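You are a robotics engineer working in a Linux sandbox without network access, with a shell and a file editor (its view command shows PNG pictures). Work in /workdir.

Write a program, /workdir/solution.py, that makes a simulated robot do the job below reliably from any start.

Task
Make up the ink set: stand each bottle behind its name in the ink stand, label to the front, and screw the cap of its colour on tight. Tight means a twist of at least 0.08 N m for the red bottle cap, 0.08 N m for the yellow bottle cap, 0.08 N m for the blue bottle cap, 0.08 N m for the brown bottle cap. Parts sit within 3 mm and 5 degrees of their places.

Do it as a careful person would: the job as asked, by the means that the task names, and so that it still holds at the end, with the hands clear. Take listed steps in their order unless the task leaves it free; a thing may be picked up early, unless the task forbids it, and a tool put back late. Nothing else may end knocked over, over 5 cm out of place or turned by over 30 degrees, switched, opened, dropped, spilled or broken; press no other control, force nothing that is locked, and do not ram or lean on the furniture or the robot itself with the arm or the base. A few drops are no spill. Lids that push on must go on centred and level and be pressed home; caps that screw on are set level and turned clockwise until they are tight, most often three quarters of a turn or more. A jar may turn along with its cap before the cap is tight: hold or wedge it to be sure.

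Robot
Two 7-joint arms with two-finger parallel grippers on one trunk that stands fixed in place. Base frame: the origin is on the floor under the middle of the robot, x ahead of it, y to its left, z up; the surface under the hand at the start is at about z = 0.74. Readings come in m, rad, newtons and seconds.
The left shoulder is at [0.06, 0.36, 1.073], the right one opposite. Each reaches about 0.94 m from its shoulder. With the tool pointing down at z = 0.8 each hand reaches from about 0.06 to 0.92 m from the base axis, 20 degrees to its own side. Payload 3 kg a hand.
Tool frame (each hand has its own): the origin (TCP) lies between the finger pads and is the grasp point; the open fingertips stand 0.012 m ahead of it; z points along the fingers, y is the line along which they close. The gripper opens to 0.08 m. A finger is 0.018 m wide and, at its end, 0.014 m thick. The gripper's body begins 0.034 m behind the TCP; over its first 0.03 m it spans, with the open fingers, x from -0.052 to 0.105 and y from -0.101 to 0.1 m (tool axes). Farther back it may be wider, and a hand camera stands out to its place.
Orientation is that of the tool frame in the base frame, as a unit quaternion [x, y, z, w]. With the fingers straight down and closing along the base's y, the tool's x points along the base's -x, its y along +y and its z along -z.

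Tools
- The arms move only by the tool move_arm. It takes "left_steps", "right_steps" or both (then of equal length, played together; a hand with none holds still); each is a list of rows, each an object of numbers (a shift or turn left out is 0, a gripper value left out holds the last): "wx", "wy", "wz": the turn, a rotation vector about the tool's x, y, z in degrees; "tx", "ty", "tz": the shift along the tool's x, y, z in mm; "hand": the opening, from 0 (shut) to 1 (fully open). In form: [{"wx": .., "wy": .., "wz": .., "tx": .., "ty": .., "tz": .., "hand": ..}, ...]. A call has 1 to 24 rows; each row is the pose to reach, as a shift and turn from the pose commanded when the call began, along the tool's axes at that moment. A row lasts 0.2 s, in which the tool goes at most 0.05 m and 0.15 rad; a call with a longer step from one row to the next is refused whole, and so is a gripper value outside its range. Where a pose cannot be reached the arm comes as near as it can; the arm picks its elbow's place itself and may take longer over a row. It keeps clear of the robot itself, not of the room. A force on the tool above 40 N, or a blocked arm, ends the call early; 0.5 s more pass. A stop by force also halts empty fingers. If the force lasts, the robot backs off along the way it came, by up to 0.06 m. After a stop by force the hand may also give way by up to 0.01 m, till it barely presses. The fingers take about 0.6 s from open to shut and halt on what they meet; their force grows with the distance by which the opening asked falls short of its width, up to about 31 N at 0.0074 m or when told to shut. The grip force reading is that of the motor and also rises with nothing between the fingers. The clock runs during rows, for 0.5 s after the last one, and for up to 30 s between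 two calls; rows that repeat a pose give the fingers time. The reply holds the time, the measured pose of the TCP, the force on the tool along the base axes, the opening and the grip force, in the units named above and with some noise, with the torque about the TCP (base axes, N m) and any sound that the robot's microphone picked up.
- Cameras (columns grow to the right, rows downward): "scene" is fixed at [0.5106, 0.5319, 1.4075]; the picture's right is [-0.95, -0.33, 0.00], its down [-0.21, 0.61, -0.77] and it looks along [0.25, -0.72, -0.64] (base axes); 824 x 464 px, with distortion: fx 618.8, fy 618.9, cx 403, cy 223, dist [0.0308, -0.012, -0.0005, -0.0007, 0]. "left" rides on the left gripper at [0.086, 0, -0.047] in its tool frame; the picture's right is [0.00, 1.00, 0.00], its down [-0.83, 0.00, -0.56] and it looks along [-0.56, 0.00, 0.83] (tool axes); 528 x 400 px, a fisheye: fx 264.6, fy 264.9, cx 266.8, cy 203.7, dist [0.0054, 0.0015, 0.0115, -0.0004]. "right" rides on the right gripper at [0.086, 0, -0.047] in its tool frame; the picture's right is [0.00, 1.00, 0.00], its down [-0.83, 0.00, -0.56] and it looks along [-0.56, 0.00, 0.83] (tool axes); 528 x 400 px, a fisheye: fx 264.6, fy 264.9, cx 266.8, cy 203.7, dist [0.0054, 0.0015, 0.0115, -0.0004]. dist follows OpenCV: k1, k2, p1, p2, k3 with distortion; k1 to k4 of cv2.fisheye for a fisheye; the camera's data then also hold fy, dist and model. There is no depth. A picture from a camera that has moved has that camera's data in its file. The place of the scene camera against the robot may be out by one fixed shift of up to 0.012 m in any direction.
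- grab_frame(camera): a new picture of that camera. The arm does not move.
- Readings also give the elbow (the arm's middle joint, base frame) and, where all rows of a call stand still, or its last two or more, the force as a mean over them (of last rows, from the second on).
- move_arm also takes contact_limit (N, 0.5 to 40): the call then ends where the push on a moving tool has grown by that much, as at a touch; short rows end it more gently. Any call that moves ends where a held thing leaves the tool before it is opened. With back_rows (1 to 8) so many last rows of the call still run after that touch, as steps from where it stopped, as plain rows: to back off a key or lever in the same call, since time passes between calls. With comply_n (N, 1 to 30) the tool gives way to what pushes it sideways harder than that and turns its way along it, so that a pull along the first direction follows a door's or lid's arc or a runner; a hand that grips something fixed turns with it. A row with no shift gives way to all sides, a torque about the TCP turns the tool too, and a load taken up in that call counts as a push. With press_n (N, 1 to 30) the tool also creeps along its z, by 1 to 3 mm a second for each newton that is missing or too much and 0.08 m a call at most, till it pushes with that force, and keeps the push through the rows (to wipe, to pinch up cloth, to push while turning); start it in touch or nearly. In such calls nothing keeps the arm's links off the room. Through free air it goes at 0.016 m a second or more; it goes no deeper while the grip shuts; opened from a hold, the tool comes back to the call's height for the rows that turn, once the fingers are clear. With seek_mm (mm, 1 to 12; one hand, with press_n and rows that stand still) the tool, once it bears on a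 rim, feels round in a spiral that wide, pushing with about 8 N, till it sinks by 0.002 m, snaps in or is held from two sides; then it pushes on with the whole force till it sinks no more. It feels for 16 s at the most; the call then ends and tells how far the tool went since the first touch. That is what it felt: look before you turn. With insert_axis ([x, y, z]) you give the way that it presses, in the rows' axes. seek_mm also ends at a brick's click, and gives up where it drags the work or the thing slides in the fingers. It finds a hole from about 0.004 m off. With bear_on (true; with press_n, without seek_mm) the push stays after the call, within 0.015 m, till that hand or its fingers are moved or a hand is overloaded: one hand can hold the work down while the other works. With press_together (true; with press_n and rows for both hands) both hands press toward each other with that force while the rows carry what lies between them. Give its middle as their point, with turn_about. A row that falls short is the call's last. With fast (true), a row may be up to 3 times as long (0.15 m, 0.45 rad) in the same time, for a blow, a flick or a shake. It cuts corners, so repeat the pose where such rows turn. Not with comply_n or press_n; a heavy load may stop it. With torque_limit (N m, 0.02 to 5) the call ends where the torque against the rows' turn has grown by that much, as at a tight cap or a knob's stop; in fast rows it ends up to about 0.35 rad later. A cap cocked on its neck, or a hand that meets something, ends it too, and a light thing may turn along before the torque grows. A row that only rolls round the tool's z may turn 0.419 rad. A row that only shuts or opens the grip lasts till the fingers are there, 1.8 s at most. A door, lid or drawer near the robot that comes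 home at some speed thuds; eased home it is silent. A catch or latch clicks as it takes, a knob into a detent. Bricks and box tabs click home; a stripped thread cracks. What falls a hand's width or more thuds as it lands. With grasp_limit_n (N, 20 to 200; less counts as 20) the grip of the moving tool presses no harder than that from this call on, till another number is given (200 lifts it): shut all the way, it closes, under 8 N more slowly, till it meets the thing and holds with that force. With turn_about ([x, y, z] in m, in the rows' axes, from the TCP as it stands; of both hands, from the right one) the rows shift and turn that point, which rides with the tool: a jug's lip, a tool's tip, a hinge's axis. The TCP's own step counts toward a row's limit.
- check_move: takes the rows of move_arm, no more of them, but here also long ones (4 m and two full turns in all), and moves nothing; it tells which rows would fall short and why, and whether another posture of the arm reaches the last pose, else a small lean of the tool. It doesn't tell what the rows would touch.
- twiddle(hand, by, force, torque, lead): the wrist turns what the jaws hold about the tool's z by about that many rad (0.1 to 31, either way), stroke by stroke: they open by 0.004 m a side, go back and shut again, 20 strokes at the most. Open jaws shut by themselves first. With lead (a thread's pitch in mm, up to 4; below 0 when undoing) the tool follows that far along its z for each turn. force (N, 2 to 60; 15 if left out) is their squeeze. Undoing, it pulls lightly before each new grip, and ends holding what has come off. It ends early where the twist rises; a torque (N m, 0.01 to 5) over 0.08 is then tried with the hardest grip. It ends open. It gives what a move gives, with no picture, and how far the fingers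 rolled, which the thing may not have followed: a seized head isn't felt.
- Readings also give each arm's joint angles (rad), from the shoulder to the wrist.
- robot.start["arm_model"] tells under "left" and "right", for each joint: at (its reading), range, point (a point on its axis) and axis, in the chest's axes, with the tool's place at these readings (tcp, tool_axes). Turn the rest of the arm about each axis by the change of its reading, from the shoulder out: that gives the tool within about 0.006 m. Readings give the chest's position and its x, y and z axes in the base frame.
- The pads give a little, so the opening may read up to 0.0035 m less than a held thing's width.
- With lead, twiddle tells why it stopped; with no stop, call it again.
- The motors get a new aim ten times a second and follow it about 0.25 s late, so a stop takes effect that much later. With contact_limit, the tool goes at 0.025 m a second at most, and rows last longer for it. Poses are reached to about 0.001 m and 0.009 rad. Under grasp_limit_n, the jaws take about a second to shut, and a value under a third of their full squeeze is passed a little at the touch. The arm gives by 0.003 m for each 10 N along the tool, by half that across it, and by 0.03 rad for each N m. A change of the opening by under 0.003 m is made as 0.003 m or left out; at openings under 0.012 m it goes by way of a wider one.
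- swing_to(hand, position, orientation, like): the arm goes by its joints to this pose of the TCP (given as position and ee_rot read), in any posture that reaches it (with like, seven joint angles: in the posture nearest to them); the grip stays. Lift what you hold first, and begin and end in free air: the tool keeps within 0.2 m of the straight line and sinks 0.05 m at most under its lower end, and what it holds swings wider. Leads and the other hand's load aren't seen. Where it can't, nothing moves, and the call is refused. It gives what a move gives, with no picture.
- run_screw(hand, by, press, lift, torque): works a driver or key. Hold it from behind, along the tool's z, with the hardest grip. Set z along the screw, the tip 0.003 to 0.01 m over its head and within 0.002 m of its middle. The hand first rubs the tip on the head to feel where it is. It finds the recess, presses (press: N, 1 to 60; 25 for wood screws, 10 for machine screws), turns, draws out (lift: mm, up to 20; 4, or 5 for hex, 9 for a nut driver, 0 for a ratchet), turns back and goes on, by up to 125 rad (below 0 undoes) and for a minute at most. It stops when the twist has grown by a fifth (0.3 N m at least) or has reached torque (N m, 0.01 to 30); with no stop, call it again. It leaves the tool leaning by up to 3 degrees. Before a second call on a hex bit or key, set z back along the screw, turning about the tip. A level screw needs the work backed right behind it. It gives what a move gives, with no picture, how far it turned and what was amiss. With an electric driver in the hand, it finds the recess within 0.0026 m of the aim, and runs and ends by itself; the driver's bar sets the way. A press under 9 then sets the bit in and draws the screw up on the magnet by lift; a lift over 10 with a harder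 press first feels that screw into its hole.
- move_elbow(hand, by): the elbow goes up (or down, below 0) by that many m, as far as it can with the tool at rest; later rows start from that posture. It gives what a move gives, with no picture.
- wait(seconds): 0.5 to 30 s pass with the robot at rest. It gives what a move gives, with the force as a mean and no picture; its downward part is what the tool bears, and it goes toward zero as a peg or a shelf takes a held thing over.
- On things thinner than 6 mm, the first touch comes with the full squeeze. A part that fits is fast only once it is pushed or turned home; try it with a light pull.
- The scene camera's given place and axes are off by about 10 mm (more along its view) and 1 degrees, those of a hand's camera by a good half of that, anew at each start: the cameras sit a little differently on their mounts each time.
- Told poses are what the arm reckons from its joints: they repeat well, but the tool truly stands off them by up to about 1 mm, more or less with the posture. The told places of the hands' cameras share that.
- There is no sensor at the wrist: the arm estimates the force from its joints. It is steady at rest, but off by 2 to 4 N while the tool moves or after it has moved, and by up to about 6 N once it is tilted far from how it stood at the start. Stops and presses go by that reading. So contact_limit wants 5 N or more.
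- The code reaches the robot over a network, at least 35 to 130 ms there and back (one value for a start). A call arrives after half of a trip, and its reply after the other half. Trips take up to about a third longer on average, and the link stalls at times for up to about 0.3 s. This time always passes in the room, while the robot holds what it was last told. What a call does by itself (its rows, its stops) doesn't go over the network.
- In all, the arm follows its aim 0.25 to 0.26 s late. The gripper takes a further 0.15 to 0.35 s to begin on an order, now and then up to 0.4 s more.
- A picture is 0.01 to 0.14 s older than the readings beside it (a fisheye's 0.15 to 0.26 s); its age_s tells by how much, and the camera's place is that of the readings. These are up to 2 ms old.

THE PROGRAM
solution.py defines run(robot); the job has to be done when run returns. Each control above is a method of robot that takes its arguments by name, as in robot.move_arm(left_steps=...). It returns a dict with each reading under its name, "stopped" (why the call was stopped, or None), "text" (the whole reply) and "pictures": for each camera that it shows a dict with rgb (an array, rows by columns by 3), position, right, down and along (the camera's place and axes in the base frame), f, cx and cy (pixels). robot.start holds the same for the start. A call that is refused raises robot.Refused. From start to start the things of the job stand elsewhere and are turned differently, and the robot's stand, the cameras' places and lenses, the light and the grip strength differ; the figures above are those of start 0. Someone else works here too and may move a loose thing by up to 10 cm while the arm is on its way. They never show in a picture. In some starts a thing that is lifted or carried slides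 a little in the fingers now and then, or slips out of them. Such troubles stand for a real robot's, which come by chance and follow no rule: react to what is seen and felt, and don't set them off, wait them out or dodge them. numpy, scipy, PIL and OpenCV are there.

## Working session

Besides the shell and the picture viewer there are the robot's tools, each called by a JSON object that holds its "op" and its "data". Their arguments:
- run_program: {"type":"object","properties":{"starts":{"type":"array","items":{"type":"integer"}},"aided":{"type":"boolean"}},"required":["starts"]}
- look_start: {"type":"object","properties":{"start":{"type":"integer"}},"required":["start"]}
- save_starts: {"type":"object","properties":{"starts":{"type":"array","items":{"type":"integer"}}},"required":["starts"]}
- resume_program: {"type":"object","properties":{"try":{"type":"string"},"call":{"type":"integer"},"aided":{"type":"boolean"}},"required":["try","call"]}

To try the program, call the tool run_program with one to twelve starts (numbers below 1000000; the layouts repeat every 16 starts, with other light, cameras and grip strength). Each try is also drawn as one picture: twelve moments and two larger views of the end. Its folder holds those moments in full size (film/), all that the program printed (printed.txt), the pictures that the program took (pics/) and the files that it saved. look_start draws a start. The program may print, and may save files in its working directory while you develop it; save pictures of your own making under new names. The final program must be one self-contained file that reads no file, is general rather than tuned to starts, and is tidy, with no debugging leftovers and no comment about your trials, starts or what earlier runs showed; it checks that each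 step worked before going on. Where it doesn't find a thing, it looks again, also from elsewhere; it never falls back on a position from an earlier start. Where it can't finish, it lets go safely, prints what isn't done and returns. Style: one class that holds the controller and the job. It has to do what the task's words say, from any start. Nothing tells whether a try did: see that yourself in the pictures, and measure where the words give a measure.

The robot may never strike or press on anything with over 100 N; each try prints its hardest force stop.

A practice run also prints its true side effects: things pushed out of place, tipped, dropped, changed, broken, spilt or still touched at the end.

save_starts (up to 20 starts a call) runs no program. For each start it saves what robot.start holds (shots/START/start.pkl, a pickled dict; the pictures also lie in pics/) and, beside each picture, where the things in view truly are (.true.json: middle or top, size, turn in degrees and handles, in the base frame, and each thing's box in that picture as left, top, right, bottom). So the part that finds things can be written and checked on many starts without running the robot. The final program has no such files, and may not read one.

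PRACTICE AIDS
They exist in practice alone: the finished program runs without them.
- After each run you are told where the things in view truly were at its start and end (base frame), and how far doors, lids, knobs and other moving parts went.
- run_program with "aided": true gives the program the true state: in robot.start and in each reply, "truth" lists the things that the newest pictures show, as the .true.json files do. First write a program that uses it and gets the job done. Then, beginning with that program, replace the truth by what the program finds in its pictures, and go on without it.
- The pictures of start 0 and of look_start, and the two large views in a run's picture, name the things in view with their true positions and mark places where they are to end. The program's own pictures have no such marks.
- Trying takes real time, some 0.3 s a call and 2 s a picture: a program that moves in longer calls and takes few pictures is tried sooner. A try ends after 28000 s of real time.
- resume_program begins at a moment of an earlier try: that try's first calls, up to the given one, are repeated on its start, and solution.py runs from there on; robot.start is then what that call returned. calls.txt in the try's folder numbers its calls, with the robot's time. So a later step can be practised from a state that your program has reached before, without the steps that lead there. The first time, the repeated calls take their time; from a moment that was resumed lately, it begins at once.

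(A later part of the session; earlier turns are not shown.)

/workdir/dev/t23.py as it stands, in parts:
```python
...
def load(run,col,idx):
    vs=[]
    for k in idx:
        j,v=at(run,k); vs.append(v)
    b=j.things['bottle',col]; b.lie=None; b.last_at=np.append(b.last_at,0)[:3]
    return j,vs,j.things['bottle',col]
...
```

```bash
cd /workdir && grep -n "def \|^class " solution.py
```

```text
87:def unit(vectors):
91:def wrap(angle):
95:def bearing(vectors):
99:def raised(pose, height):
103:def orientation(poses):
108:def between(poses, step, turn):
118:def turn_z(angle):
123:def tipped(azimuth, tilt):
129:def lattice(xs, ys, zs):
134:def box(low, high):
139:def drum(radius, low, high):
146:def moved(boxes, place, axes):
152:def separation(sets, others):
158:    def gap(ways, apart, halves):
169:def rectangle(middle, half_a, half_b, inset, step=0.003):
179:def line(start, end, outward):
185:def arc(radius, height, angles):
191:def silhouette(kind, eye):
211:def placed(edges, place, axes):
231:class InkSetJob:
234:    def __init__(self, robot):
255:    def on_stand(self, points):
259:    def off_stand(self, points):
262:    def pocket(self, colour, height):
266:    def hand_boxes(opening):
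277:    def thing_boxes(thing, spare=0.0):
285:    def obstacles(self, without=(), spare=0.003):
313:    def look(self, arm):
326:    def balance(self, view):
337:    def camera(self, view):
343:    def project(self, view, points):
352:    def sample(image, pixels):
358:    def tones(self, view, points):
361:    def visible(self, view, points, screens=()):
379:    def find_edges(self, view, edges, reach, channel):
408:    def fit(self, views, model, guess, spread, reaches, channel=None, screens=()):
423:            def misses(values):
443:    def search_stand(self, view):
461:    def fit_mount(self, views, pads):
472:        def model(values, view):
497:    def refit_stand(self, view):
512:    def screens(self, without=()):
520:    def read_tags(self, views):
533:    def locate_leaflet(self, views):
559:    def mismatch(tones, kind, colour):
565:    def colour_at(self, view, kind, foot, screens):
580:    def fit_thing(self, views, kind, foot, axes, spread, search, screens, label=False, azimuth=0):
590:        def posed(values):
594:        def model(values, view):
606:    def measure(self, view, thing, foot, axes, spread):
621:    def measure_best(self, view, thing, feet, axes, spread):
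626:    def measure_near(self, view, thing, foot, axes, spread, rises=0):
636:    def label_heading(self, view, foot, screens):
653:    def in_sight(self, view, kind, feet, screens):
662:    def candidates(self, view, thing, screens):
687:    def fit_upright(self, view, thing, foot, screens):
691:    def recognise(self, view, thing, foot, screens, share):
698:    def gone(self, view, thing, screens):
712:    def note(self, view):
737:    def record(self, view, thing, foot, screens):
747:    def find_stoppers(self, views, near, screens):
759:    def locate_fallen(self, views, bottle, near):
764:        def inkiness(feet, axes):
787:    def tool(self, arm):
792:    def opening(self, arm):
795:    def load_frame(self):
800:    def move(self, arm, *goals, step=0.035, rest=2, **limits):
820:    def follow(self, arm, path):
833:    def shortfall(self, arm, axes_wanted):
837:    def trim(self, arm):
843:    def settle(self, arm, pose):
851:    def grip(self, arm, opening, force=200):
855:    def holds(self, arm, thing):
859:    def reachable(arm, poses, spare):
876:    def possible(self, arm, poses, boxes, obstacles, spare=0, clearance=CLEARANCE):
885:    def bare(self, points, half, without=()):
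891:    def overhang(self, poses):
896:    def keep_low(self, arm, way, boxes, obstacles):
904:    def route(self, arm, goal):
936:    def travel(self, arm, goal):
944:    def park(self, arm):
962:    def grip_poses(kind, foot, angles):
969:    def around_home(self, thing):
973:    def usable(self, arm, poses, opening, obstacles, clearance=CLEARANCE):
980:    def grips_at(self, arm, thing, foot, heading, at_home, clearance=CLEARANCE):
989:    def station(self, thing, foot, heading, fixed=False):
994:    def best_transfer(self, thing, source, target):
1019:    def free_spots(self, thing):
1025:    def home(self, thing):
1029:    def plan_by_spot(self, thing, source, target):
1045:    def plan_aside(self, thing, source):
1054:    def plan(self, things):
1067:    def grips_along(self, arm, lie, grip):
1080:    def plan_turn(self, source, target, grip):
1093:    def plan_righting(self, bottle, lie):
1114:    def plan_strokes(self, cap):
1140:    def viewpoint(arm, point, height, turn=0):
1146:    def find_stand(self):
1161:    def calibrate(self, arm):
1180:    def get_bearings(self):
1193:    def look_from(self, arm, pose):
1201:    def search(self, things):
1212:    def find_label(self, bottle):
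1223:    def pick(self, plan):
1252:    def take_measure(self, arm, thing):
1266:    def check_load(self, view):
1281:    def pose_for(self, pose, foot, heading):
1293:    def lose(thing):
1297:    def still_held(self):
1308:    def release(self, stage, opening):
1321:    def lower(self, pose):
1327:    def put_down(self, pose, foot, heading):
1341:    def line_up(self, plan, hover, nudge):
1355:    def seat_bottle(self, plan):
1379:    def check_bottle(self, view, bottle):
1388:    def set_cap(self, plan):
1415:    def transfer(self, plan):
1437:    def turn_over(self, bottle, plan):
1460:    def look_round(self, bottle, spot):
1470:    def recover(self, bottle):
1499:    def cap_lift(self, arm, cap):
1510:    def stroke(self, arm, cap, start, end, force):
1524:    def tighten(self, arm, cap, start, end, lift):
1545:    def screw(self, cap):
1567:    def pending(self, kind, stage):
1572:    def missing(self):
1577:    def suppose_home(self, thing):
1589:    def advance(self):
1623:    def let_go(self):
1632:    def run(self):
1647:def run(robot):
```

```bash
cd /workdir && sed -n 1223,1648p solution.py
```

```text
    def pick(self, plan):
        """Come down on a thing, looking again on the way, and grip it; tells whether it is held."""
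        arm, thing, pose = plan.arm, plan.thing, plan.pick.copy()
        opening = GRIPS[thing.kind].opening
        self.grip(arm, opening)
        if not self.travel(arm, raised(pose, 0.06)):
            return False
        self.note(self.look(arm))
        if self.missing():
            return False
        for height in (0.026, 0):
            if thing.foot is None or np.linalg.norm((thing.foot - pose[:3])[:2]) > 0.008:
                return False
            pose[:2] = thing.foot[:2]
            clear = self.possible(arm, pose[None], self.hand_boxes(opening),
                                  self.obstacles(without=[thing], spare=0.001))[0]
            if not (clear and self.move(arm, raised(pose, height), contact_limit=TOUCH)):
                return False
            if height:
                fit = self.measure_near(self.look(arm), thing, thing.foot,
                                        turn_z(thing.heading or 0), ON_BENCH)
                thing.foot, thing.heading = (fit.foot, fit.heading) if fit else (None, None)
        self.grip(arm, 0)
        if self.holds(arm, thing) and self.take_measure(arm, thing):
            return True
        self.grip(arm, opening)
        self.lose(thing)
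        return False

    def take_measure(self, arm, thing):
        """Record how a thing that still stands upright sits in the closed hand."""
        view = self.look(arm)
        place, axes = self.tool(arm)
        centred = thing.foot - axes[:, 1] * ((thing.foot - place) @ axes[:, 1])
        fit = self.measure_near(view, thing, centred, turn_z(thing.heading or 0),
                                GRIPS[thing.kind].spread)
        if fit:
            thing.stage = "held"
            foot, turn = (fit.foot - place) @ axes, axes.T @ fit.axes
            self.held = SimpleNamespace(arm=arm, thing=thing, foot=foot, axes=turn,
                                        gripped=(foot, turn))
        return bool(fit)

    def check_load(self, view):
        """Measure how the load has moved since it was gripped; tells whether it was made out."""
        thing, grip = self.held.thing, GRIPS[self.held.thing.kind]
        (place, axes), (foot, turn) = self.tool(view.arm), self.held.gripped
        fit = self.measure_near(view, thing, place + axes @ foot, axes @ turn, grip.spread,
                                rises=np.linspace(0, -grip.slide, 6))
        if not fit:
            return False
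        tilting = np.add(grip.spread, (0, 0, 0, 0.5, 4, 0))
        tilted = self.measure(view, thing, fit.foot, fit.axes, tilting) or fit
        if tilted.axes[:, 2] @ fit.axes[:, 2] < np.cos(np.radians(grip.tilt)):
            fit = tilted
        self.held.foot, self.held.axes = (fit.foot - place) @ axes, axes.T @ fit.axes
        return True

    def pose_for(self, pose, foot, heading):
        """The pose near the given one in which the load stands upright on `foot`."""
        pose = pose.copy()
        for _ in range(2):
            axes = orientation(pose) @ self.held.axes
            pose[4] += np.degrees(np.arcsin(axes[:, 2] @ turn_z(pose[3])[:, 0]))
            if self.held.thing.kind == "bottle":
                pose[3] += wrap(heading - bearing(axes[:, 0]))
        pose[:3] = foot - orientation(pose) @ self.held.foot
        return pose

    @staticmethod
    def lose(thing):
        """Note that a thing is not where it was thought to be and has to be looked for."""
        thing.stage, thing.foot, thing.heading, thing.lie = "loose", None, None, None

    def still_held(self):
        """Whether there is a load; one that has slipped out is looked for from above."""
        if self.held and self.opening(self.held.arm) < 0.008:
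            arm, thing, self.held = self.held.arm, self.held.thing, None
            self.lose(thing)
            thing.last_at = self.pose[arm][:3]
            self.grip(arm, GRIPS[thing.kind].opening)
            self.move(arm, raised(self.pose[arm], 0.06))
            self.note(self.look(arm))
        return self.held is not None

    def release(self, stage, opening):
        """Take the push off the load, so that the fingers don't spring down, and let it go."""
        arm, thing = self.held.arm, self.held.thing
        self.move(arm, raised(self.pose[arm], self.tool(arm)[0][2] - self.pose[arm][2]), rest=0)
        thing.foot, axes = self.load_frame()
        thing.stage, thing.last_at, thing.seen_from = stage, thing.foot, np.inf
        thing.heading = bearing(axes[:, 0]) if thing.kind == "bottle" else None
        if stage == "loose":
            thing.foot[2] = BENCH
        self.grip(arm, opening)
        self.held = None
        self.move(arm, raised(self.pose[arm], 0.03), step=0.015)

    def lower(self, pose):
        """Gently lower the load till it is borne; gives how far it stays above the pose."""
        arm = self.held.arm
        self.move(arm, raised(pose, -0.003), step=0.0015, rest=0, contact_limit=TOUCH)
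        return self.tool(arm)[0][2] - pose[2]

    def put_down(self, pose, foot, heading):
        """Stand the load on the bench."""
        arm = self.held.arm
        arrived = self.travel(arm, raised(self.pose_for(pose, foot, heading), LIFT))
        if not (self.still_held() and arrived):
            return
        self.check_load(self.look(arm))
        pose = self.pose_for(pose, foot, heading)
        self.move(arm, raised(pose, 0.012))
        if self.still_held():
            self.lower(pose)
        if self.still_held():
            self.release("loose", GRIPS[self.held.thing.kind].opening)

    def line_up(self, plan, hover, nudge):
        """Measure load and stand, and hover over the load's place; gives its pose there or None."""
        view = self.look(plan.arm)
        if not (self.still_held() and self.check_load(view)):
            return None
        rise = self.refit_stand(view)
        foot = self.pocket(plan.thing.colour, plan.target.foot[2] + rise)
        pose = self.pose_for(plan.put, foot + turn_z(plan.put[3]) @ nudge, self.stand[3])
        if not self.possible(plan.arm, pose[None], self.hand_boxes(self.opening(plan.arm)),
                             self.around_home(plan.thing))[0]:
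            return None
        self.settle(plan.arm, raised(pose, hover))
        return pose if self.still_held() else None

    def seat_bottle(self, plan):
        """Lower the held bottle into its pocket, easing it in where it catches."""
        arm, depth = plan.arm, STAND_TOP - POCKET_FLOOR
        pose = self.pose_for(plan.put, plan.target.foot, plan.target.heading)
        if not self.travel(arm, raised(pose, depth + SAG + 0.002)):
            return
        for nudge in NUDGES:
            pose = self.line_up(plan, depth + 0.005, nudge)
            if pose is None:
                return
            left = self.lower(pose)
            for _ in range(2):
                if not self.still_held() or not SEATED < left < depth - 0.001:
                    break
                self.move(arm, *raised(pose, left) + EASING, step=0.003, rest=0)
                left = self.lower(pose)
            if not self.still_held():
                return
            if left < depth - 0.007:
                self.release("placed", STROKE_OPENING)
                self.check_bottle(self.look(arm), plan.thing)
                return
            self.move(arm, raised(pose, depth + 0.007), step=0.01)

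    def check_bottle(self, view, bottle):
        """See that a bottle stands right down in its pocket; else it counts as loose again."""
        rise = self.refit_stand(view)
        bottle.foot, bottle.heading = self.pocket(bottle.colour, POCKET_FLOOR), self.stand[3]
        fit = self.measure_near(view, bottle, bottle.foot + (0, 0, rise), turn_z(bottle.heading),
                                AT_HOME, rises=(0, 0.004, 0.008))
        if fit and fit.foot[2] - rise > POCKET_FLOOR + SEATED:
            bottle.stage, bottle.foot = "loose", fit.foot

    def set_cap(self, plan):
        """Set the held cap level on its bottle's neck and start it on the thread."""
        arm, hover = plan.arm, 0.012
        above = raised(self.pose_for(plan.put, plan.target.foot, 0), hover + 0.006)
        if not self.travel(arm, above):
            return
        for nudge in NUDGES:
            pose = self.line_up(plan, hover, nudge)
            if pose is None:
                return
            left = self.lower(pose)
            if not self.still_held():
                return
            if left < -0.002:
                self.lose(self.things["bottle", plan.thing.colour])
                return
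            if left <= SEATED:
                # The thread may have taken, and lifting the cap now would lift the bottle.
                turned = raised(pose, left - THREAD_PITCH / 12) - (0, 0, 0, 30, 0, 0)
                clear = self.possible(arm, between([pose, turned], 0.01, 5),
                                      self.hand_boxes(STROKE_OPENING), self.around_home(plan.thing))
                if clear.all():
                    self.move(arm, turned, rest=0)
                self.release("placed", STROKE_OPENING)
                return
            self.move(arm, raised(pose, hover + 0.004), step=0.01)

    def transfer(self, plan):
        """Carry out a plan; what can't be delivered is stood back where it came from."""
        arm, thing = plan.arm, plan.thing
        thing.tries += 1
        if not self.pick(plan):
            self.move(arm, raised(self.pose[arm], 0.04))
            if thing.foot is None:
                self.note(self.look(arm))
            return
        self.move(arm, raised(self.pose[arm], LIFT), step=0.006, rest=0)
        if self.still_held() and self.holds(arm, thing):
            if not plan.target.fixed:
                self.put_down(plan.put, plan.target.foot, plan.target.heading)
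            elif thing.kind == "bottle":
                self.seat_bottle(plan)
            else:
                self.set_cap(plan)
        if self.still_held():
            self.put_down(plan.pick, plan.source.foot, plan.source.heading)
        if self.still_held():
            raise RuntimeError(f"no way to put the {thing.colour} {thing.kind} down")

    def turn_over(self, bottle, plan):
        """Put a toppled bottle down as the plan has it; tells whether the hand got to it."""
        arm, (foot, turn) = plan.arm, plan.lie
        self.grip(arm, plan.opening)
        if not (self.travel(arm, raised(plan.pick, 0.06))
                and self.move(arm, plan.pick, contact_limit=TOUCH)):
            return False
        self.grip(arm, 0)
        place, axes = self.tool(arm)
        bottle.stage = "held"
        self.held = SimpleNamespace(arm=arm, thing=bottle, foot=(foot - place) @ axes,
                                    axes=axes.T @ turn)
        self.move(arm, raised(plan.pick, 0.025), step=0.006, rest=0)
        if self.still_held():
            self.travel(arm, raised(plan.put, 0.025))
        if self.still_held():
            self.lower(raised(self.pose[arm], plan.put[2] - 0.005 - self.pose[arm][2]))
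        if self.still_held():
            self.release("loose", plan.opening)
            self.lose(bottle)
            bottle.last_at = self.pose[arm][:3]
        return True

    def look_round(self, bottle, spot):
        """Look at a spot from all sides; gives the lie of a bottle that is there, or None."""
        arm, views = "left" if spot[1] > -0.05 else "right", []
        for turn in ARMS[arm] * np.array([0, 90, -90, -180]):
            views.append(self.look_from(arm, self.viewpoint(arm, spot, 0.91, turn)))
            if bottle.foot is not None:
                return None
        views = list(filter(None, views))
        return self.locate_fallen(views, bottle, spot) if len(views) > 1 else None

    def recover(self, bottle):
        """Look for a lost bottle around where it was last and, if it has toppled, stand it up."""
        spots = list(bottle.last_at + [(-0.05, -0.1, 0), (-0.05, 0.1, 0), (0, 0, 0)])
        bottle.lie = None
        for _ in range(8):
            if bottle.foot is not None or not spots:
                return
            spot = spots.pop()
            lie = self.look_round(bottle, spot)
            if not lie:
                continue
            foot, axis = lie[0], lie[1][:, 2]
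            stopper = foot + SHOULDER_HEIGHT * axis
            if np.linalg.norm((stopper - spot)[:2]) > 0.05:
                spots.append(stopper)
            elif axis[2] > np.cos(np.radians(6)):
                floor = min((BENCH, POCKET_FLOOR, STAND_TOP), key=lambda z: abs(z - foot[2]))
                bottle.foot = np.append(stopper[:2], floor)
                if np.linalg.norm(bottle.foot - self.pocket(bottle.colour, POCKET_FLOOR)) < 0.01:
                    self.suppose_home(bottle)
            else:
                plan = self.plan_righting(bottle, lie)
                if not (plan and self.turn_over(bottle, plan)):
                    bottle.lie, bottle.last_at = lie, stopper
                    return
                spots.append(bottle.last_at)

    # ---------------------------------------------------------------- screwing

    def cap_lift(self, arm, cap):
        """How far a cap on its bottle is from being screwed home; None if it isn't there."""
        view = self.look(arm)
        home = CAP_HOME + self.refit_stand(view)
        feet = self.pocket(cap.colour, home) + lattice(0, 0, np.arange(0, 0.009, 0.002))
        fit = self.measure_best(view, cap, feet, np.eye(3), AT_HOME)
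        if fit is None:
            return None
        cap.foot = self.pocket(cap.colour, fit.foot[2])
        return fit.foot[2] - home

    def stroke(self, arm, cap, start, end, force):
        """Grip a cap, turn it and let go; gives the twist that it bore, or None if it is gone.

        The twist is the amount by which the torque on the hand drops as the fingers open.
        """
        self.move(arm, start, rest=0)
        self.grip(arm, 0, force)
        gripped = self.holds(arm, cap)
        if gripped:
            self.move(arm, end, rest=0)
        torque = self.robot.wait(seconds=0.5)[f"{arm}_wrist_torque"][2]
        self.grip(arm, STROKE_OPENING)
        return torque - self.state[f"{arm}_wrist_torque"][2] if gripped else None

    def tighten(self, arm, cap, start, end, lift):
        """Turn a cap through its lift and on till it bears the twist; tells whether it does.

        Friction in the arm hides some of the twist, so it is felt at changing angles of the wrist.
        """
        sweep = start[3] - end[3]
        short = (end - start) * min(20 / sweep, 1)
        needed = 360 * lift / THREAD_PITCH + 60
        for count, turned in enumerate(np.arange(sweep, max(needed, 0) + 600, sweep)):
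            force = 20 if turned < needed + 360 else 200
            twists = [self.stroke(arm, cap, start, end, force)]
            if twists[0] is None:
                return False
            if turned >= needed:
                shares = np.array([[0.45], [0]]) + 0.1 * (count % 4)
                twists += [self.stroke(arm, cap, pose, pose + short, force) or 0
                           for pose in start + shares * (end - short - start)]
                if np.median(twists) > TIGHT:
                    return True
        return False

    def screw(self, cap):
        """Turn a cap stroke by stroke till it is felt to be tight and seen to be down."""
        cap.tries += 1
        arm, start, end = self.plan_strokes(cap)
        self.grip(arm, STROKE_OPENING)
        if not self.travel(arm, raised(start, 0.03)):
            return
        lift = self.cap_lift(arm, cap)
        if lift is None:
            self.lose(cap)
            return
        start[:2] = end[:2] = cap.foot[:2]
        self.settle(arm, raised(start, 0.025))
        tight = (self.move(arm, start, contact_limit=TOUCH)
                 and self.tighten(arm, cap, start, end, lift))
        self.move(arm, raised(self.pose[arm], 0.03), step=0.015)
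        lift = self.cap_lift(arm, cap)
        if tight and lift is not None and lift < 0.003:
            cap.stage = "tight"

    # ---------------------------------------------------------------- the job

    def pending(self, kind, stage):
        return [thing for thing in self.things.values()
                if (thing.kind, thing.stage) == (kind, stage) and thing.tries < TRIES
                and (kind == "bottle" or self.things["bottle", thing.colour].stage == "placed")]

    def missing(self):
        """The bottles that have gone astray; nothing is lifted while one might be in its way."""
        return [bottle for bottle in self.pending("bottle", "loose")
                if bottle.foot is None and not bottle.lie]

    def suppose_home(self, thing):
        """Take it that a thing which is nowhere on the bench has dropped into its place.

        The next step with it begins with a close look, which bears that out or not.
        """
        thing.tries += 1
        thing.foot = self.home(thing).foot
        if thing.kind == "bottle":
            thing.heading = self.stand[3]
        else:
            thing.stage = "placed"

    def advance(self):
        """Take the next step: bottles first, then cap after cap. Tells whether there was one."""
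        bottles = self.pending("bottle", "loose")
        if not bottles and self.pending("cap", "placed"):
            self.screw(self.pending("cap", "placed")[0])
            return True
        things = bottles or self.pending("cap", "loose")
        if not things:
            return False
        for bottle in bottles:
            if bottle.last_at is not None:
                self.recover(bottle)
        standing = [thing for thing in things if not thing.lie]
        self.search(standing)
        for thing in standing:
            if thing.foot is None:
                self.suppose_home(thing)
        for bottle in bottles:
            self.find_label(bottle)
        if self.missing():
            self.missing()[0].tries += 1
            return True
        known = [thing for thing in things if thing.stage == "loose" and thing.foot is not None
                 and (thing.kind == "cap" or thing.heading is not None)]
        plan = self.plan(known) if known else None
        if plan:
            self.transfer(plan)
        else:
            for thing in things:
                if thing.stage == "loose":
                    self.lose(thing)
                    thing.tries += 2
        return True

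    def let_go(self):
        """Stand a load down where it is and take both hands away."""
        if self.held:
            arm = self.held.arm
            self.lower(raised(self.pose[arm], BENCH - self.load_frame()[0][2]))
            self.release("loose", GRIPS[self.held.thing.kind].opening)
        for arm in sorted(ARMS, key=lambda arm: self.pose[arm][2]):
            self.park(arm)

    def run(self):
        try:
            self.get_bearings()
            while self.advance():
                pass
        except (RuntimeError, self.robot.Refused) as error:
            print(f"Stopped: {error}")
        with suppress(self.robot.Refused):
            self.let_go()
        goals = {"bottle": ("placed", "in its pocket"), "cap": ("tight", "screwed on tight")}
        undone = [f"the {thing.colour} {thing.kind} is not {goals[thing.kind][1]}"
                  for thing in self.things.values() if thing.stage != goals[thing.kind][0]]
        print("Not done: " + "; ".join(undone) if undone else "The ink set is made up.")


def run(robot):
    InkSetJob(robot).run()
```

```bash
cd /workdir && cat runs/044_start512/pics/037_left.json; echo; sed -n 1,86p solution.py
```

```text
{"position": [0.7251, 0.0499, 0.9515], "right": [0.9969, 0.0782, 0.0008], "down": [0.0643, -0.8238, 0.5633], "along": [0.0447, -0.5616, -0.8262], "f": 264.6, "cx": 266.8, "cy": 203.7, "fy": 264.9, "dist": [0.0054, 0.0015, 0.0115, -0.0004], "model": "fisheye", "age_s": 0.234}
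"""Make up the ink set: stand four bottles in their pockets and screw their caps on.

Lengths are in metres and angles in degrees. A hand pose is the array
[x, y, z, azimuth, lean, roll]: the fingers point down, are leant outward by `lean`
toward `azimuth`, and `roll` (0 or 180) puts the camera behind or ahead of them.
A box is an array of four rows: its middle and its three half axes.
"""
from contextlib import suppress
from itertools import permutations, product
from types import SimpleNamespace

import cv2
import numpy as np
from scipy.ndimage import gaussian_filter, maximum_filter
from scipy.spatial.transform import Rotation

ARMS = {"left": 1, "right": -1}
SHOULDERS = {arm: np.array([0.06, 0.36 * side, 1.073]) for arm, side in ARMS.items()}
REST_JOINTS = [-0.29, -0.25, 0, 2.4, 0, 1, -0.29]
COLOURS = ("red", "yellow", "blue", "brown")

BENCH = 0.740
# The front edge of the bench, from the middle of the stand.
BENCH_EDGE = -0.23
STAND_TOP = BENCH + 0.028
POCKET_FLOOR = BENCH + 0.008
POCKET_WIDTH = 0.037
POCKET_PITCH = 0.052
BOTTLE_HEIGHT = 0.070
SHOULDER_HEIGHT = 0.056
NECK_RADIUS = 0.011
CAP_RADIUS = 0.014
CAP_HEIGHT = 0.016
CAP_BEVEL = 0.0006
CAP_RESTING = POCKET_FLOOR + 0.063
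CAP_HOME = POCKET_FLOOR + 0.057
THREAD_PITCH = 0.003

# A spread tells how freely a fit may shift a thing (ahead, across, up) and turn it (about these).
ON_BENCH = (0.001, 0.003, 0.0005, 0, 0, 4)
AT_HOME = (0.0007, 0.0007, 0.0015, 0, 0, 2)
# Per kind of thing: the height of the fingertips over its foot when it is gripped, the opening
# for coming and going, the opening that is read while it is held, its spread in the fingers,
# how far below them to look for it, and the least tilt in them that a picture tells for sure.
GRIPS = {
    "bottle": SimpleNamespace(tips=0.0565, opening=0.042, width=0.019,
                              spread=(0.002, 0.0007, 0.002, 0, 0, 4), slide=0.014, tilt=3),
    "cap": SimpleNamespace(tips=0.002, opening=0.046, width=0.027,
                           spread=(0.0008, 0.0007, 0.0012, 0, 0, 0), slide=0.009, tilt=7),
}
# Radius, foot and top of what is round on them: a bottle's white stopper, a cap as a whole.
CYLINDERS = {"bottle": (0.00735, SHOULDER_HEIGHT, BOTTLE_HEIGHT),
             "cap": (0.01385, 0.0004, CAP_HEIGHT)}
# A load counts as seated when it comes to rest no farther than this above its place.
SEATED = 0.0035
STROKE_OPENING = 0.037
# A toppled bottle is laid straight by its sides or its ends and stood up by its neck. For each
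# grip: its distance from the foot, its opening, and the angle between jaws and bottle.
BY_BODY = ((0.042, 0.05, 90), (0.034, 0.05, 90), (0.05, 0.05, 90), (0.035, 0.08, 0))
BY_NECK = (0.073, 0.05, 90)
CLEARANCE = 0.0025
LEANS = (0, 8, 15, 21, 27, 33, 39, 44)
TOUCH = 7
# The twist in N m that a cap has to bear to count as tight, with a margin over the 0.08 asked.
TIGHT = 0.11
TRIES = 8
# How far a load may sink in the fingers, and how high it is carried over the bench.
SAG, LIFT = 0.014, 0.017
# Offsets ahead of the hand and across it for one try after another at a pocket or neck.
NUDGES = 0.0013 * np.array([(0, 0, 0), (0, 0, 0), (1, 0, 0), (-1, 0, 0), (0, 1, 0), (0, -1, 0),
                            (2, 0, 0), (-2, 0, 0)])
# Small turns and shifts that ease a bottle past the rim of its pocket.
EASING = np.array([(x, y, -0.002, turn, 0, 0) for x, y, turn in (
    (0, 0, 2.5), (0, 0, -2.5), (0.001, 0, 0), (0, 0.001, 0), (-0.001, 0, 0), (0, -0.001, 0),
    (0, 0, 0))])

# A tone is a colour against the grey of the bench, in logarithms:
# its brightness, red less green, and green less blue.
TONES = {
    "bottle": {"red": (-0.8, 0.65, 0.13), "yellow": (-0.5, 0.18, 0.88),
               "blue": (-0.8, -0.13, -0.23), "brown": (-1.0, 0.16, 0.21)},
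    "cap": {"red": (-0.45, 0.95, 0.08), "yellow": (0.0, 0.2, 1.25),
            "blue": (-0.37, -0.24, -0.41), "brown": (-0.58, 0.27, 0.19)},
}
```

```bash
cd /workdir && cat > count_slips.py <<'EOF'
"""List every grip of a try and what the next pictures show, from the saved pictures alone."""
import glob, json, sys, numpy as np, cv2
def frames(d):
    out=[]
    for f in sorted(glob.glob(d+'/pics/*.json')):
        if 'scene' in f or '/000_' in f or 'true' in f: continue
        j=json.load(open(f)); r,dn,a=(np.array(j[k]) for k in('right','down','along'))
        x=-0.83*dn-0.56*a; z=-0.56*dn+0.83*a
        tcp=np.array(j['position'])-0.086*x+0.047*z
        out.append((f[:-5]+'.png',tcp))
    return out
tiles=[]
for d in sorted(glob.glob('runs/043_*')+glob.glob('runs/044_*')):
    fr=frames(d); row=[]; txt=[]
    for i in range(1,len(fr)-1):
        step=fr[i-1][1]-fr[i][1]
        if abs(step[2]-0.026)<0.004 and np.linalg.norm(step[:2])<0.009:
            txt.append('%s z%.3f'%(fr[i][0].split('/')[-1][:5],fr[i][1][2]))
            im=cv2.imread(fr[i+1][0])[190:400,160:372]
            im=cv2.resize(im,(106,105),interpolation=cv2.INTER_AREA)
            cv2.putText(im,d[-3:]+':'+fr[i+1][0].split('/')[-1][:3],(1,11),0,0.4,(0,255,255),1)
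            row.append(im)
    print(d,len(row),' '.join(txt))
    tiles.append(row)
n=max(map(len,tiles))
for k in range(2):
    sheet=np.vstack([np.hstack(r+[np.zeros((105,106,3),np.uint8)]*(n-len(r))) for r in tiles[8*k:8*k+8]])
    cv2.imwrite(f'slip_sheet{k}.png',sheet)
EOF
python3 count_slips.py
```

```text
runs/043_start500 10 080_l z0.808 102_l z0.810 128_l z0.809 152_l z0.809 173_l z0.811 193_l z0.754 270_l z0.754 343_l z0.754 418_r z0.755 439_l z0.755
runs/043_start501 9 069_l z0.809 095_l z0.809 120_l z0.810 140_l z0.811 162_l z0.755 243_r z0.755 343_r z0.757 420_r z0.755 440_l z0.754
runs/043_start502 8 078_l z0.808 104_r z0.811 128_r z0.811 154_l z0.809 174_l z0.754 249_r z0.755 319_r z0.755 404_r z0.756
runs/043_start503 9 076_l z0.811 097_l z0.811 121_l z0.812 143_l z0.810 165_l z0.757 257_r z0.758 341_r z0.757 464_r z0.755 486_l z0.755
runs/043_start504 8 078_l z0.809 103_l z0.810 124_l z0.810 146_l z0.810 167_l z0.754 254_r z0.757 324_r z0.757 404_l z0.756
runs/043_start505 9 086_l z0.809 111_r z0.812 135_l z0.810 160_l z0.809 179_l z0.810 201_r z0.755 279_r z0.756 354_r z0.755 430_r z0.755
runs/043_start506 9 073_l z0.810 104_r z0.812 145_l z0.810 166_l z0.808 187_r z0.811 208_r z0.756 291_l z0.754 373_r z0.755 447_r z0.755
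runs/043_start507 8 077_l z0.809 101_l z0.810 124_l z0.811 147_l z0.810 169_l z0.754 251_r z0.757 333_l z0.755 427_l z0.755
runs/043_start508 12 067_l z0.811 091_l z0.809 111_l z0.811 132_l z0.809 152_l z0.811 174_l z0.809 213_r z0.813 238_l z0.757 392_r z0.758 578_l z0.757 690_r z0.757 712_l z0.757
runs/043_start509 9 075_l z0.809 090_l z0.809 114_l z0.809 143_l z0.811 166_l z0.810 189_l z0.754 269_r z0.755 354_r z0.755 443_l z0.754
runs/043_start510 10 070_r z0.810 092_r z0.810 110_l z0.810 136_r z0.811 160_l z0.809 182_r z0.811 203_r z0.756 281_r z0.755 351_r z0.756 427_r z0.755
runs/043_start511 8 072_l z0.809 095_l z0.810 119_l z0.811 142_l z0.810 166_l z0.754 262_l z0.754 342_r z0.756 412_r z0.756
runs/044_start512 10 087_r z0.811 113_l z0.810 135_l z0.808 157_r z0.811 179_l z0.809 201_r z0.811 221_r z0.755 299_r z0.757 410_r z0.757 494_r z0.757
runs/044_start513 9 067_l z0.809 087_r z0.812 111_l z0.810 132_l z0.809 156_r z0.812 181_r z0.756 267_r z0.755 352_r z0.755 421_r z0.755
runs/044_start514 9 073_l z0.812 100_r z0.812 126_l z0.810 150_l z0.809 169_l z0.811 188_l z0.756 283_r z0.757 374_l z0.756 451_r z0.758
runs/044_start515 9 074_l z0.809 095_l z0.811 117_l z0.810 140_l z0.808 161_l z0.810 185_l z0.755 260_r z0.755 339_l z0.754 411_r z0.756
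```

View /workdir/slip_sheet0.png

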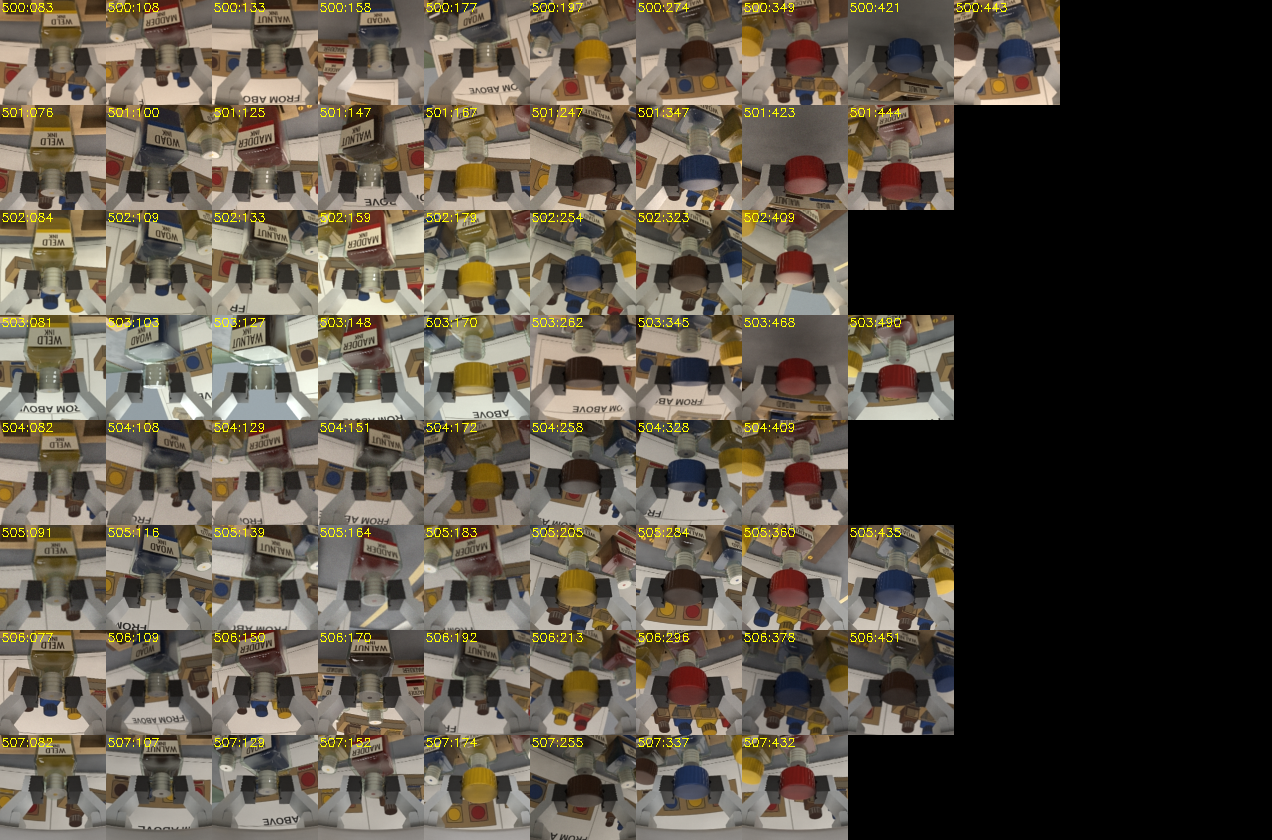

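View /workdir/slip_sheet1.png

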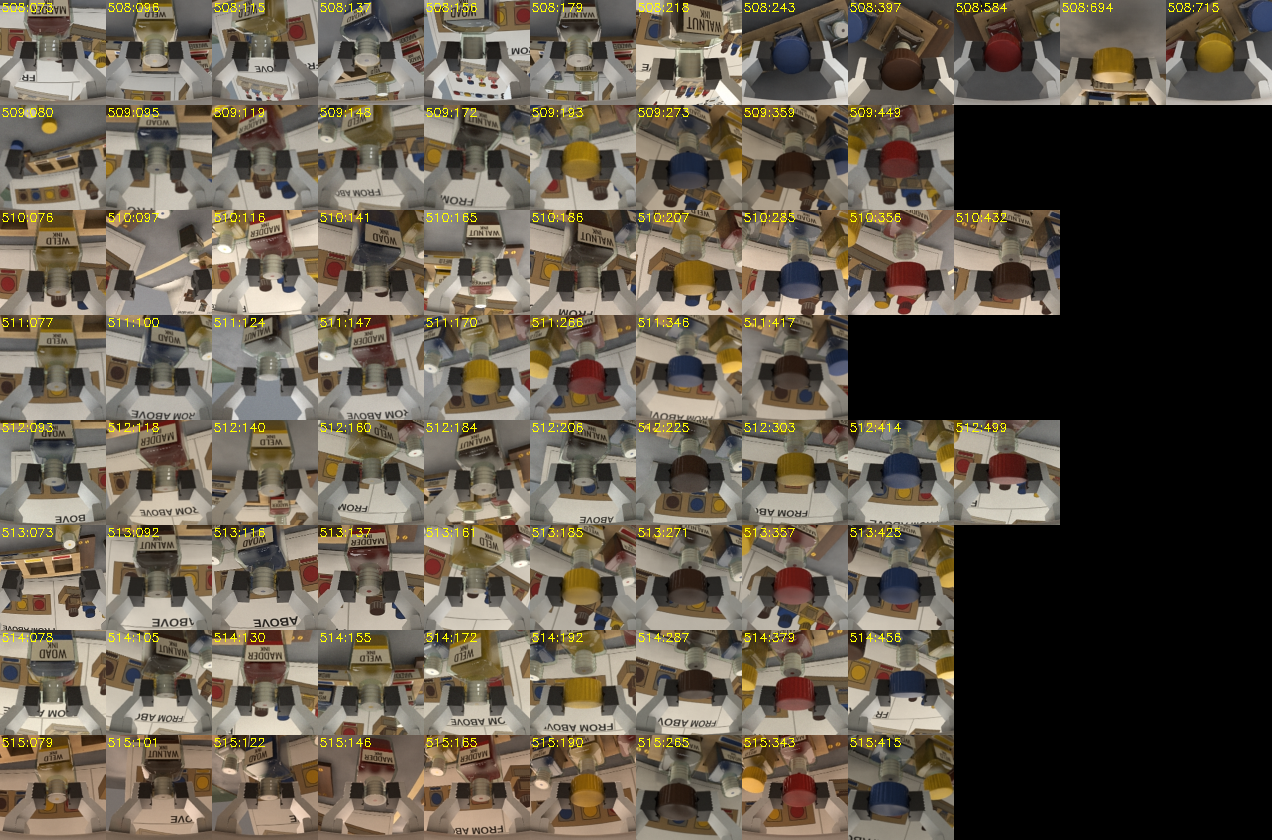

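```bash
cd /workdir && python3 - <<'EOF'
import glob,cv2,numpy as np
rows=[]
for d,n in (('runs/043_start509',75),('runs/043_start510',92),('runs/044_start513',67)):
    fs=[f for f in sorted(glob.glob(d+'/pics/*.png')) if 'scene' not in f and int(f.split('/')[-1][:3])>=n][:4]
    ims=[]
    for f in fs:
        im=cv2.resize(cv2.imread(f),(396,300),interpolation=cv2.INTER_AREA)
        cv2.putText(im,d[-3:]+':'+f.split('/')[-1][:-4],(4,16),0,0.55,(0,255,255),1); ims.append(im)
    rows.append(np.hstack(ims))
cv2.imwrite('slip_three.png',np.vstack(rows))
EOF
python3 count_slips.py | awk '{s+=$2} END {print s}'; md5sum solution.py; cmp solution.py runs/044_start515/solution.py && cmp solution.py runs/043_start500/solution.py && echo same; grep -n "open(\|pickle\|truth\|imwrite" solution.py
```

```text
146
426f59b44fb966a68d67b4f10ab1a90c  solution.py
same
```

View /workdir/slip_three.png

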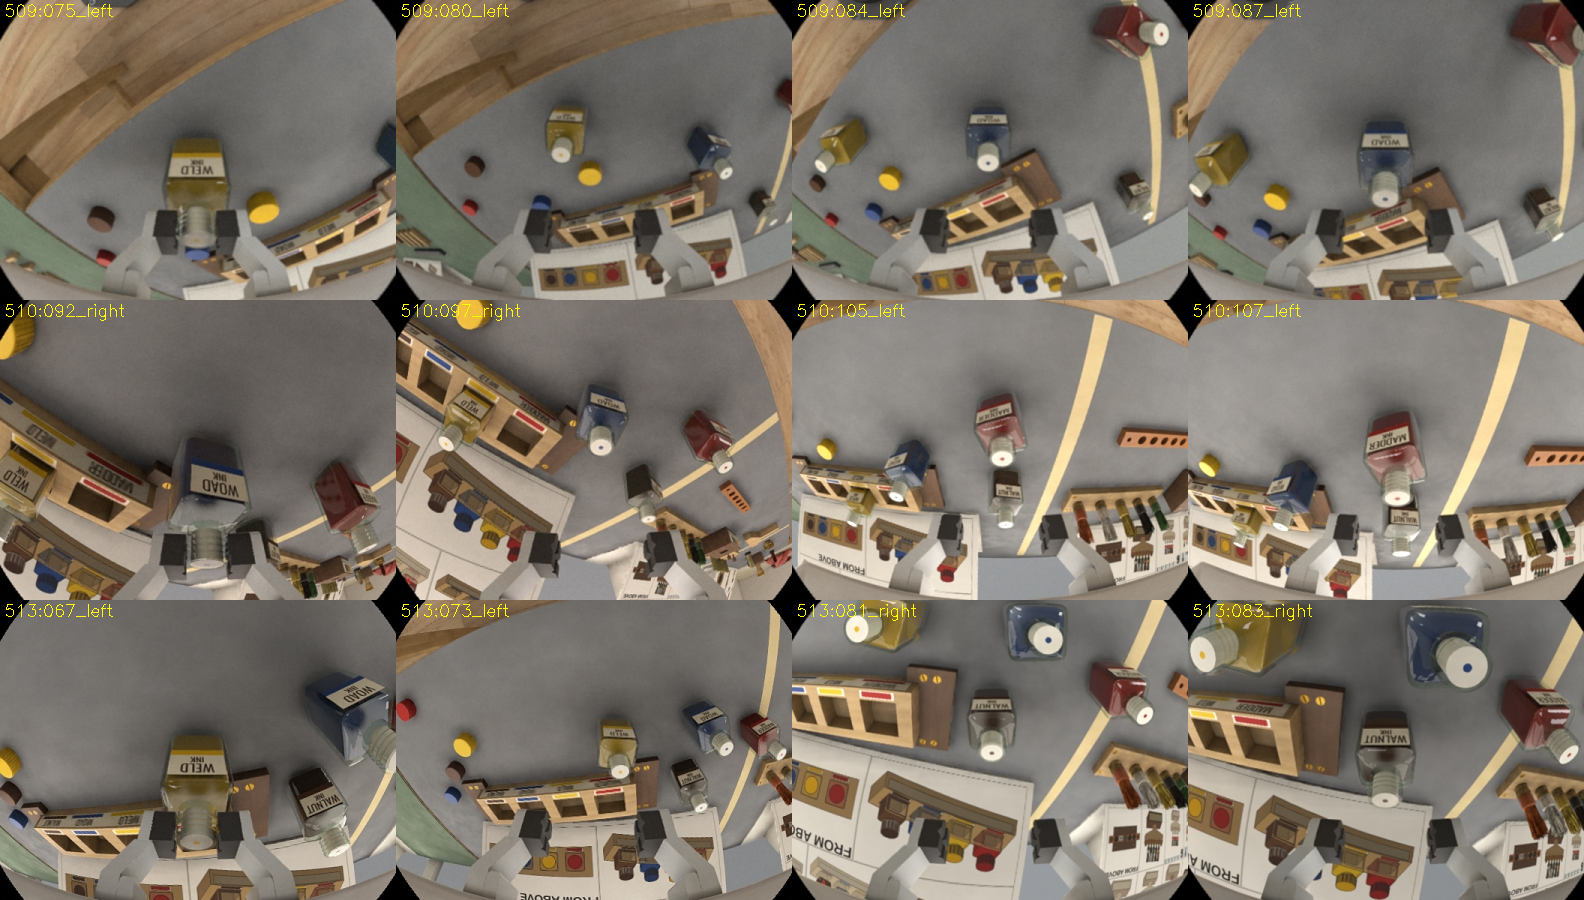

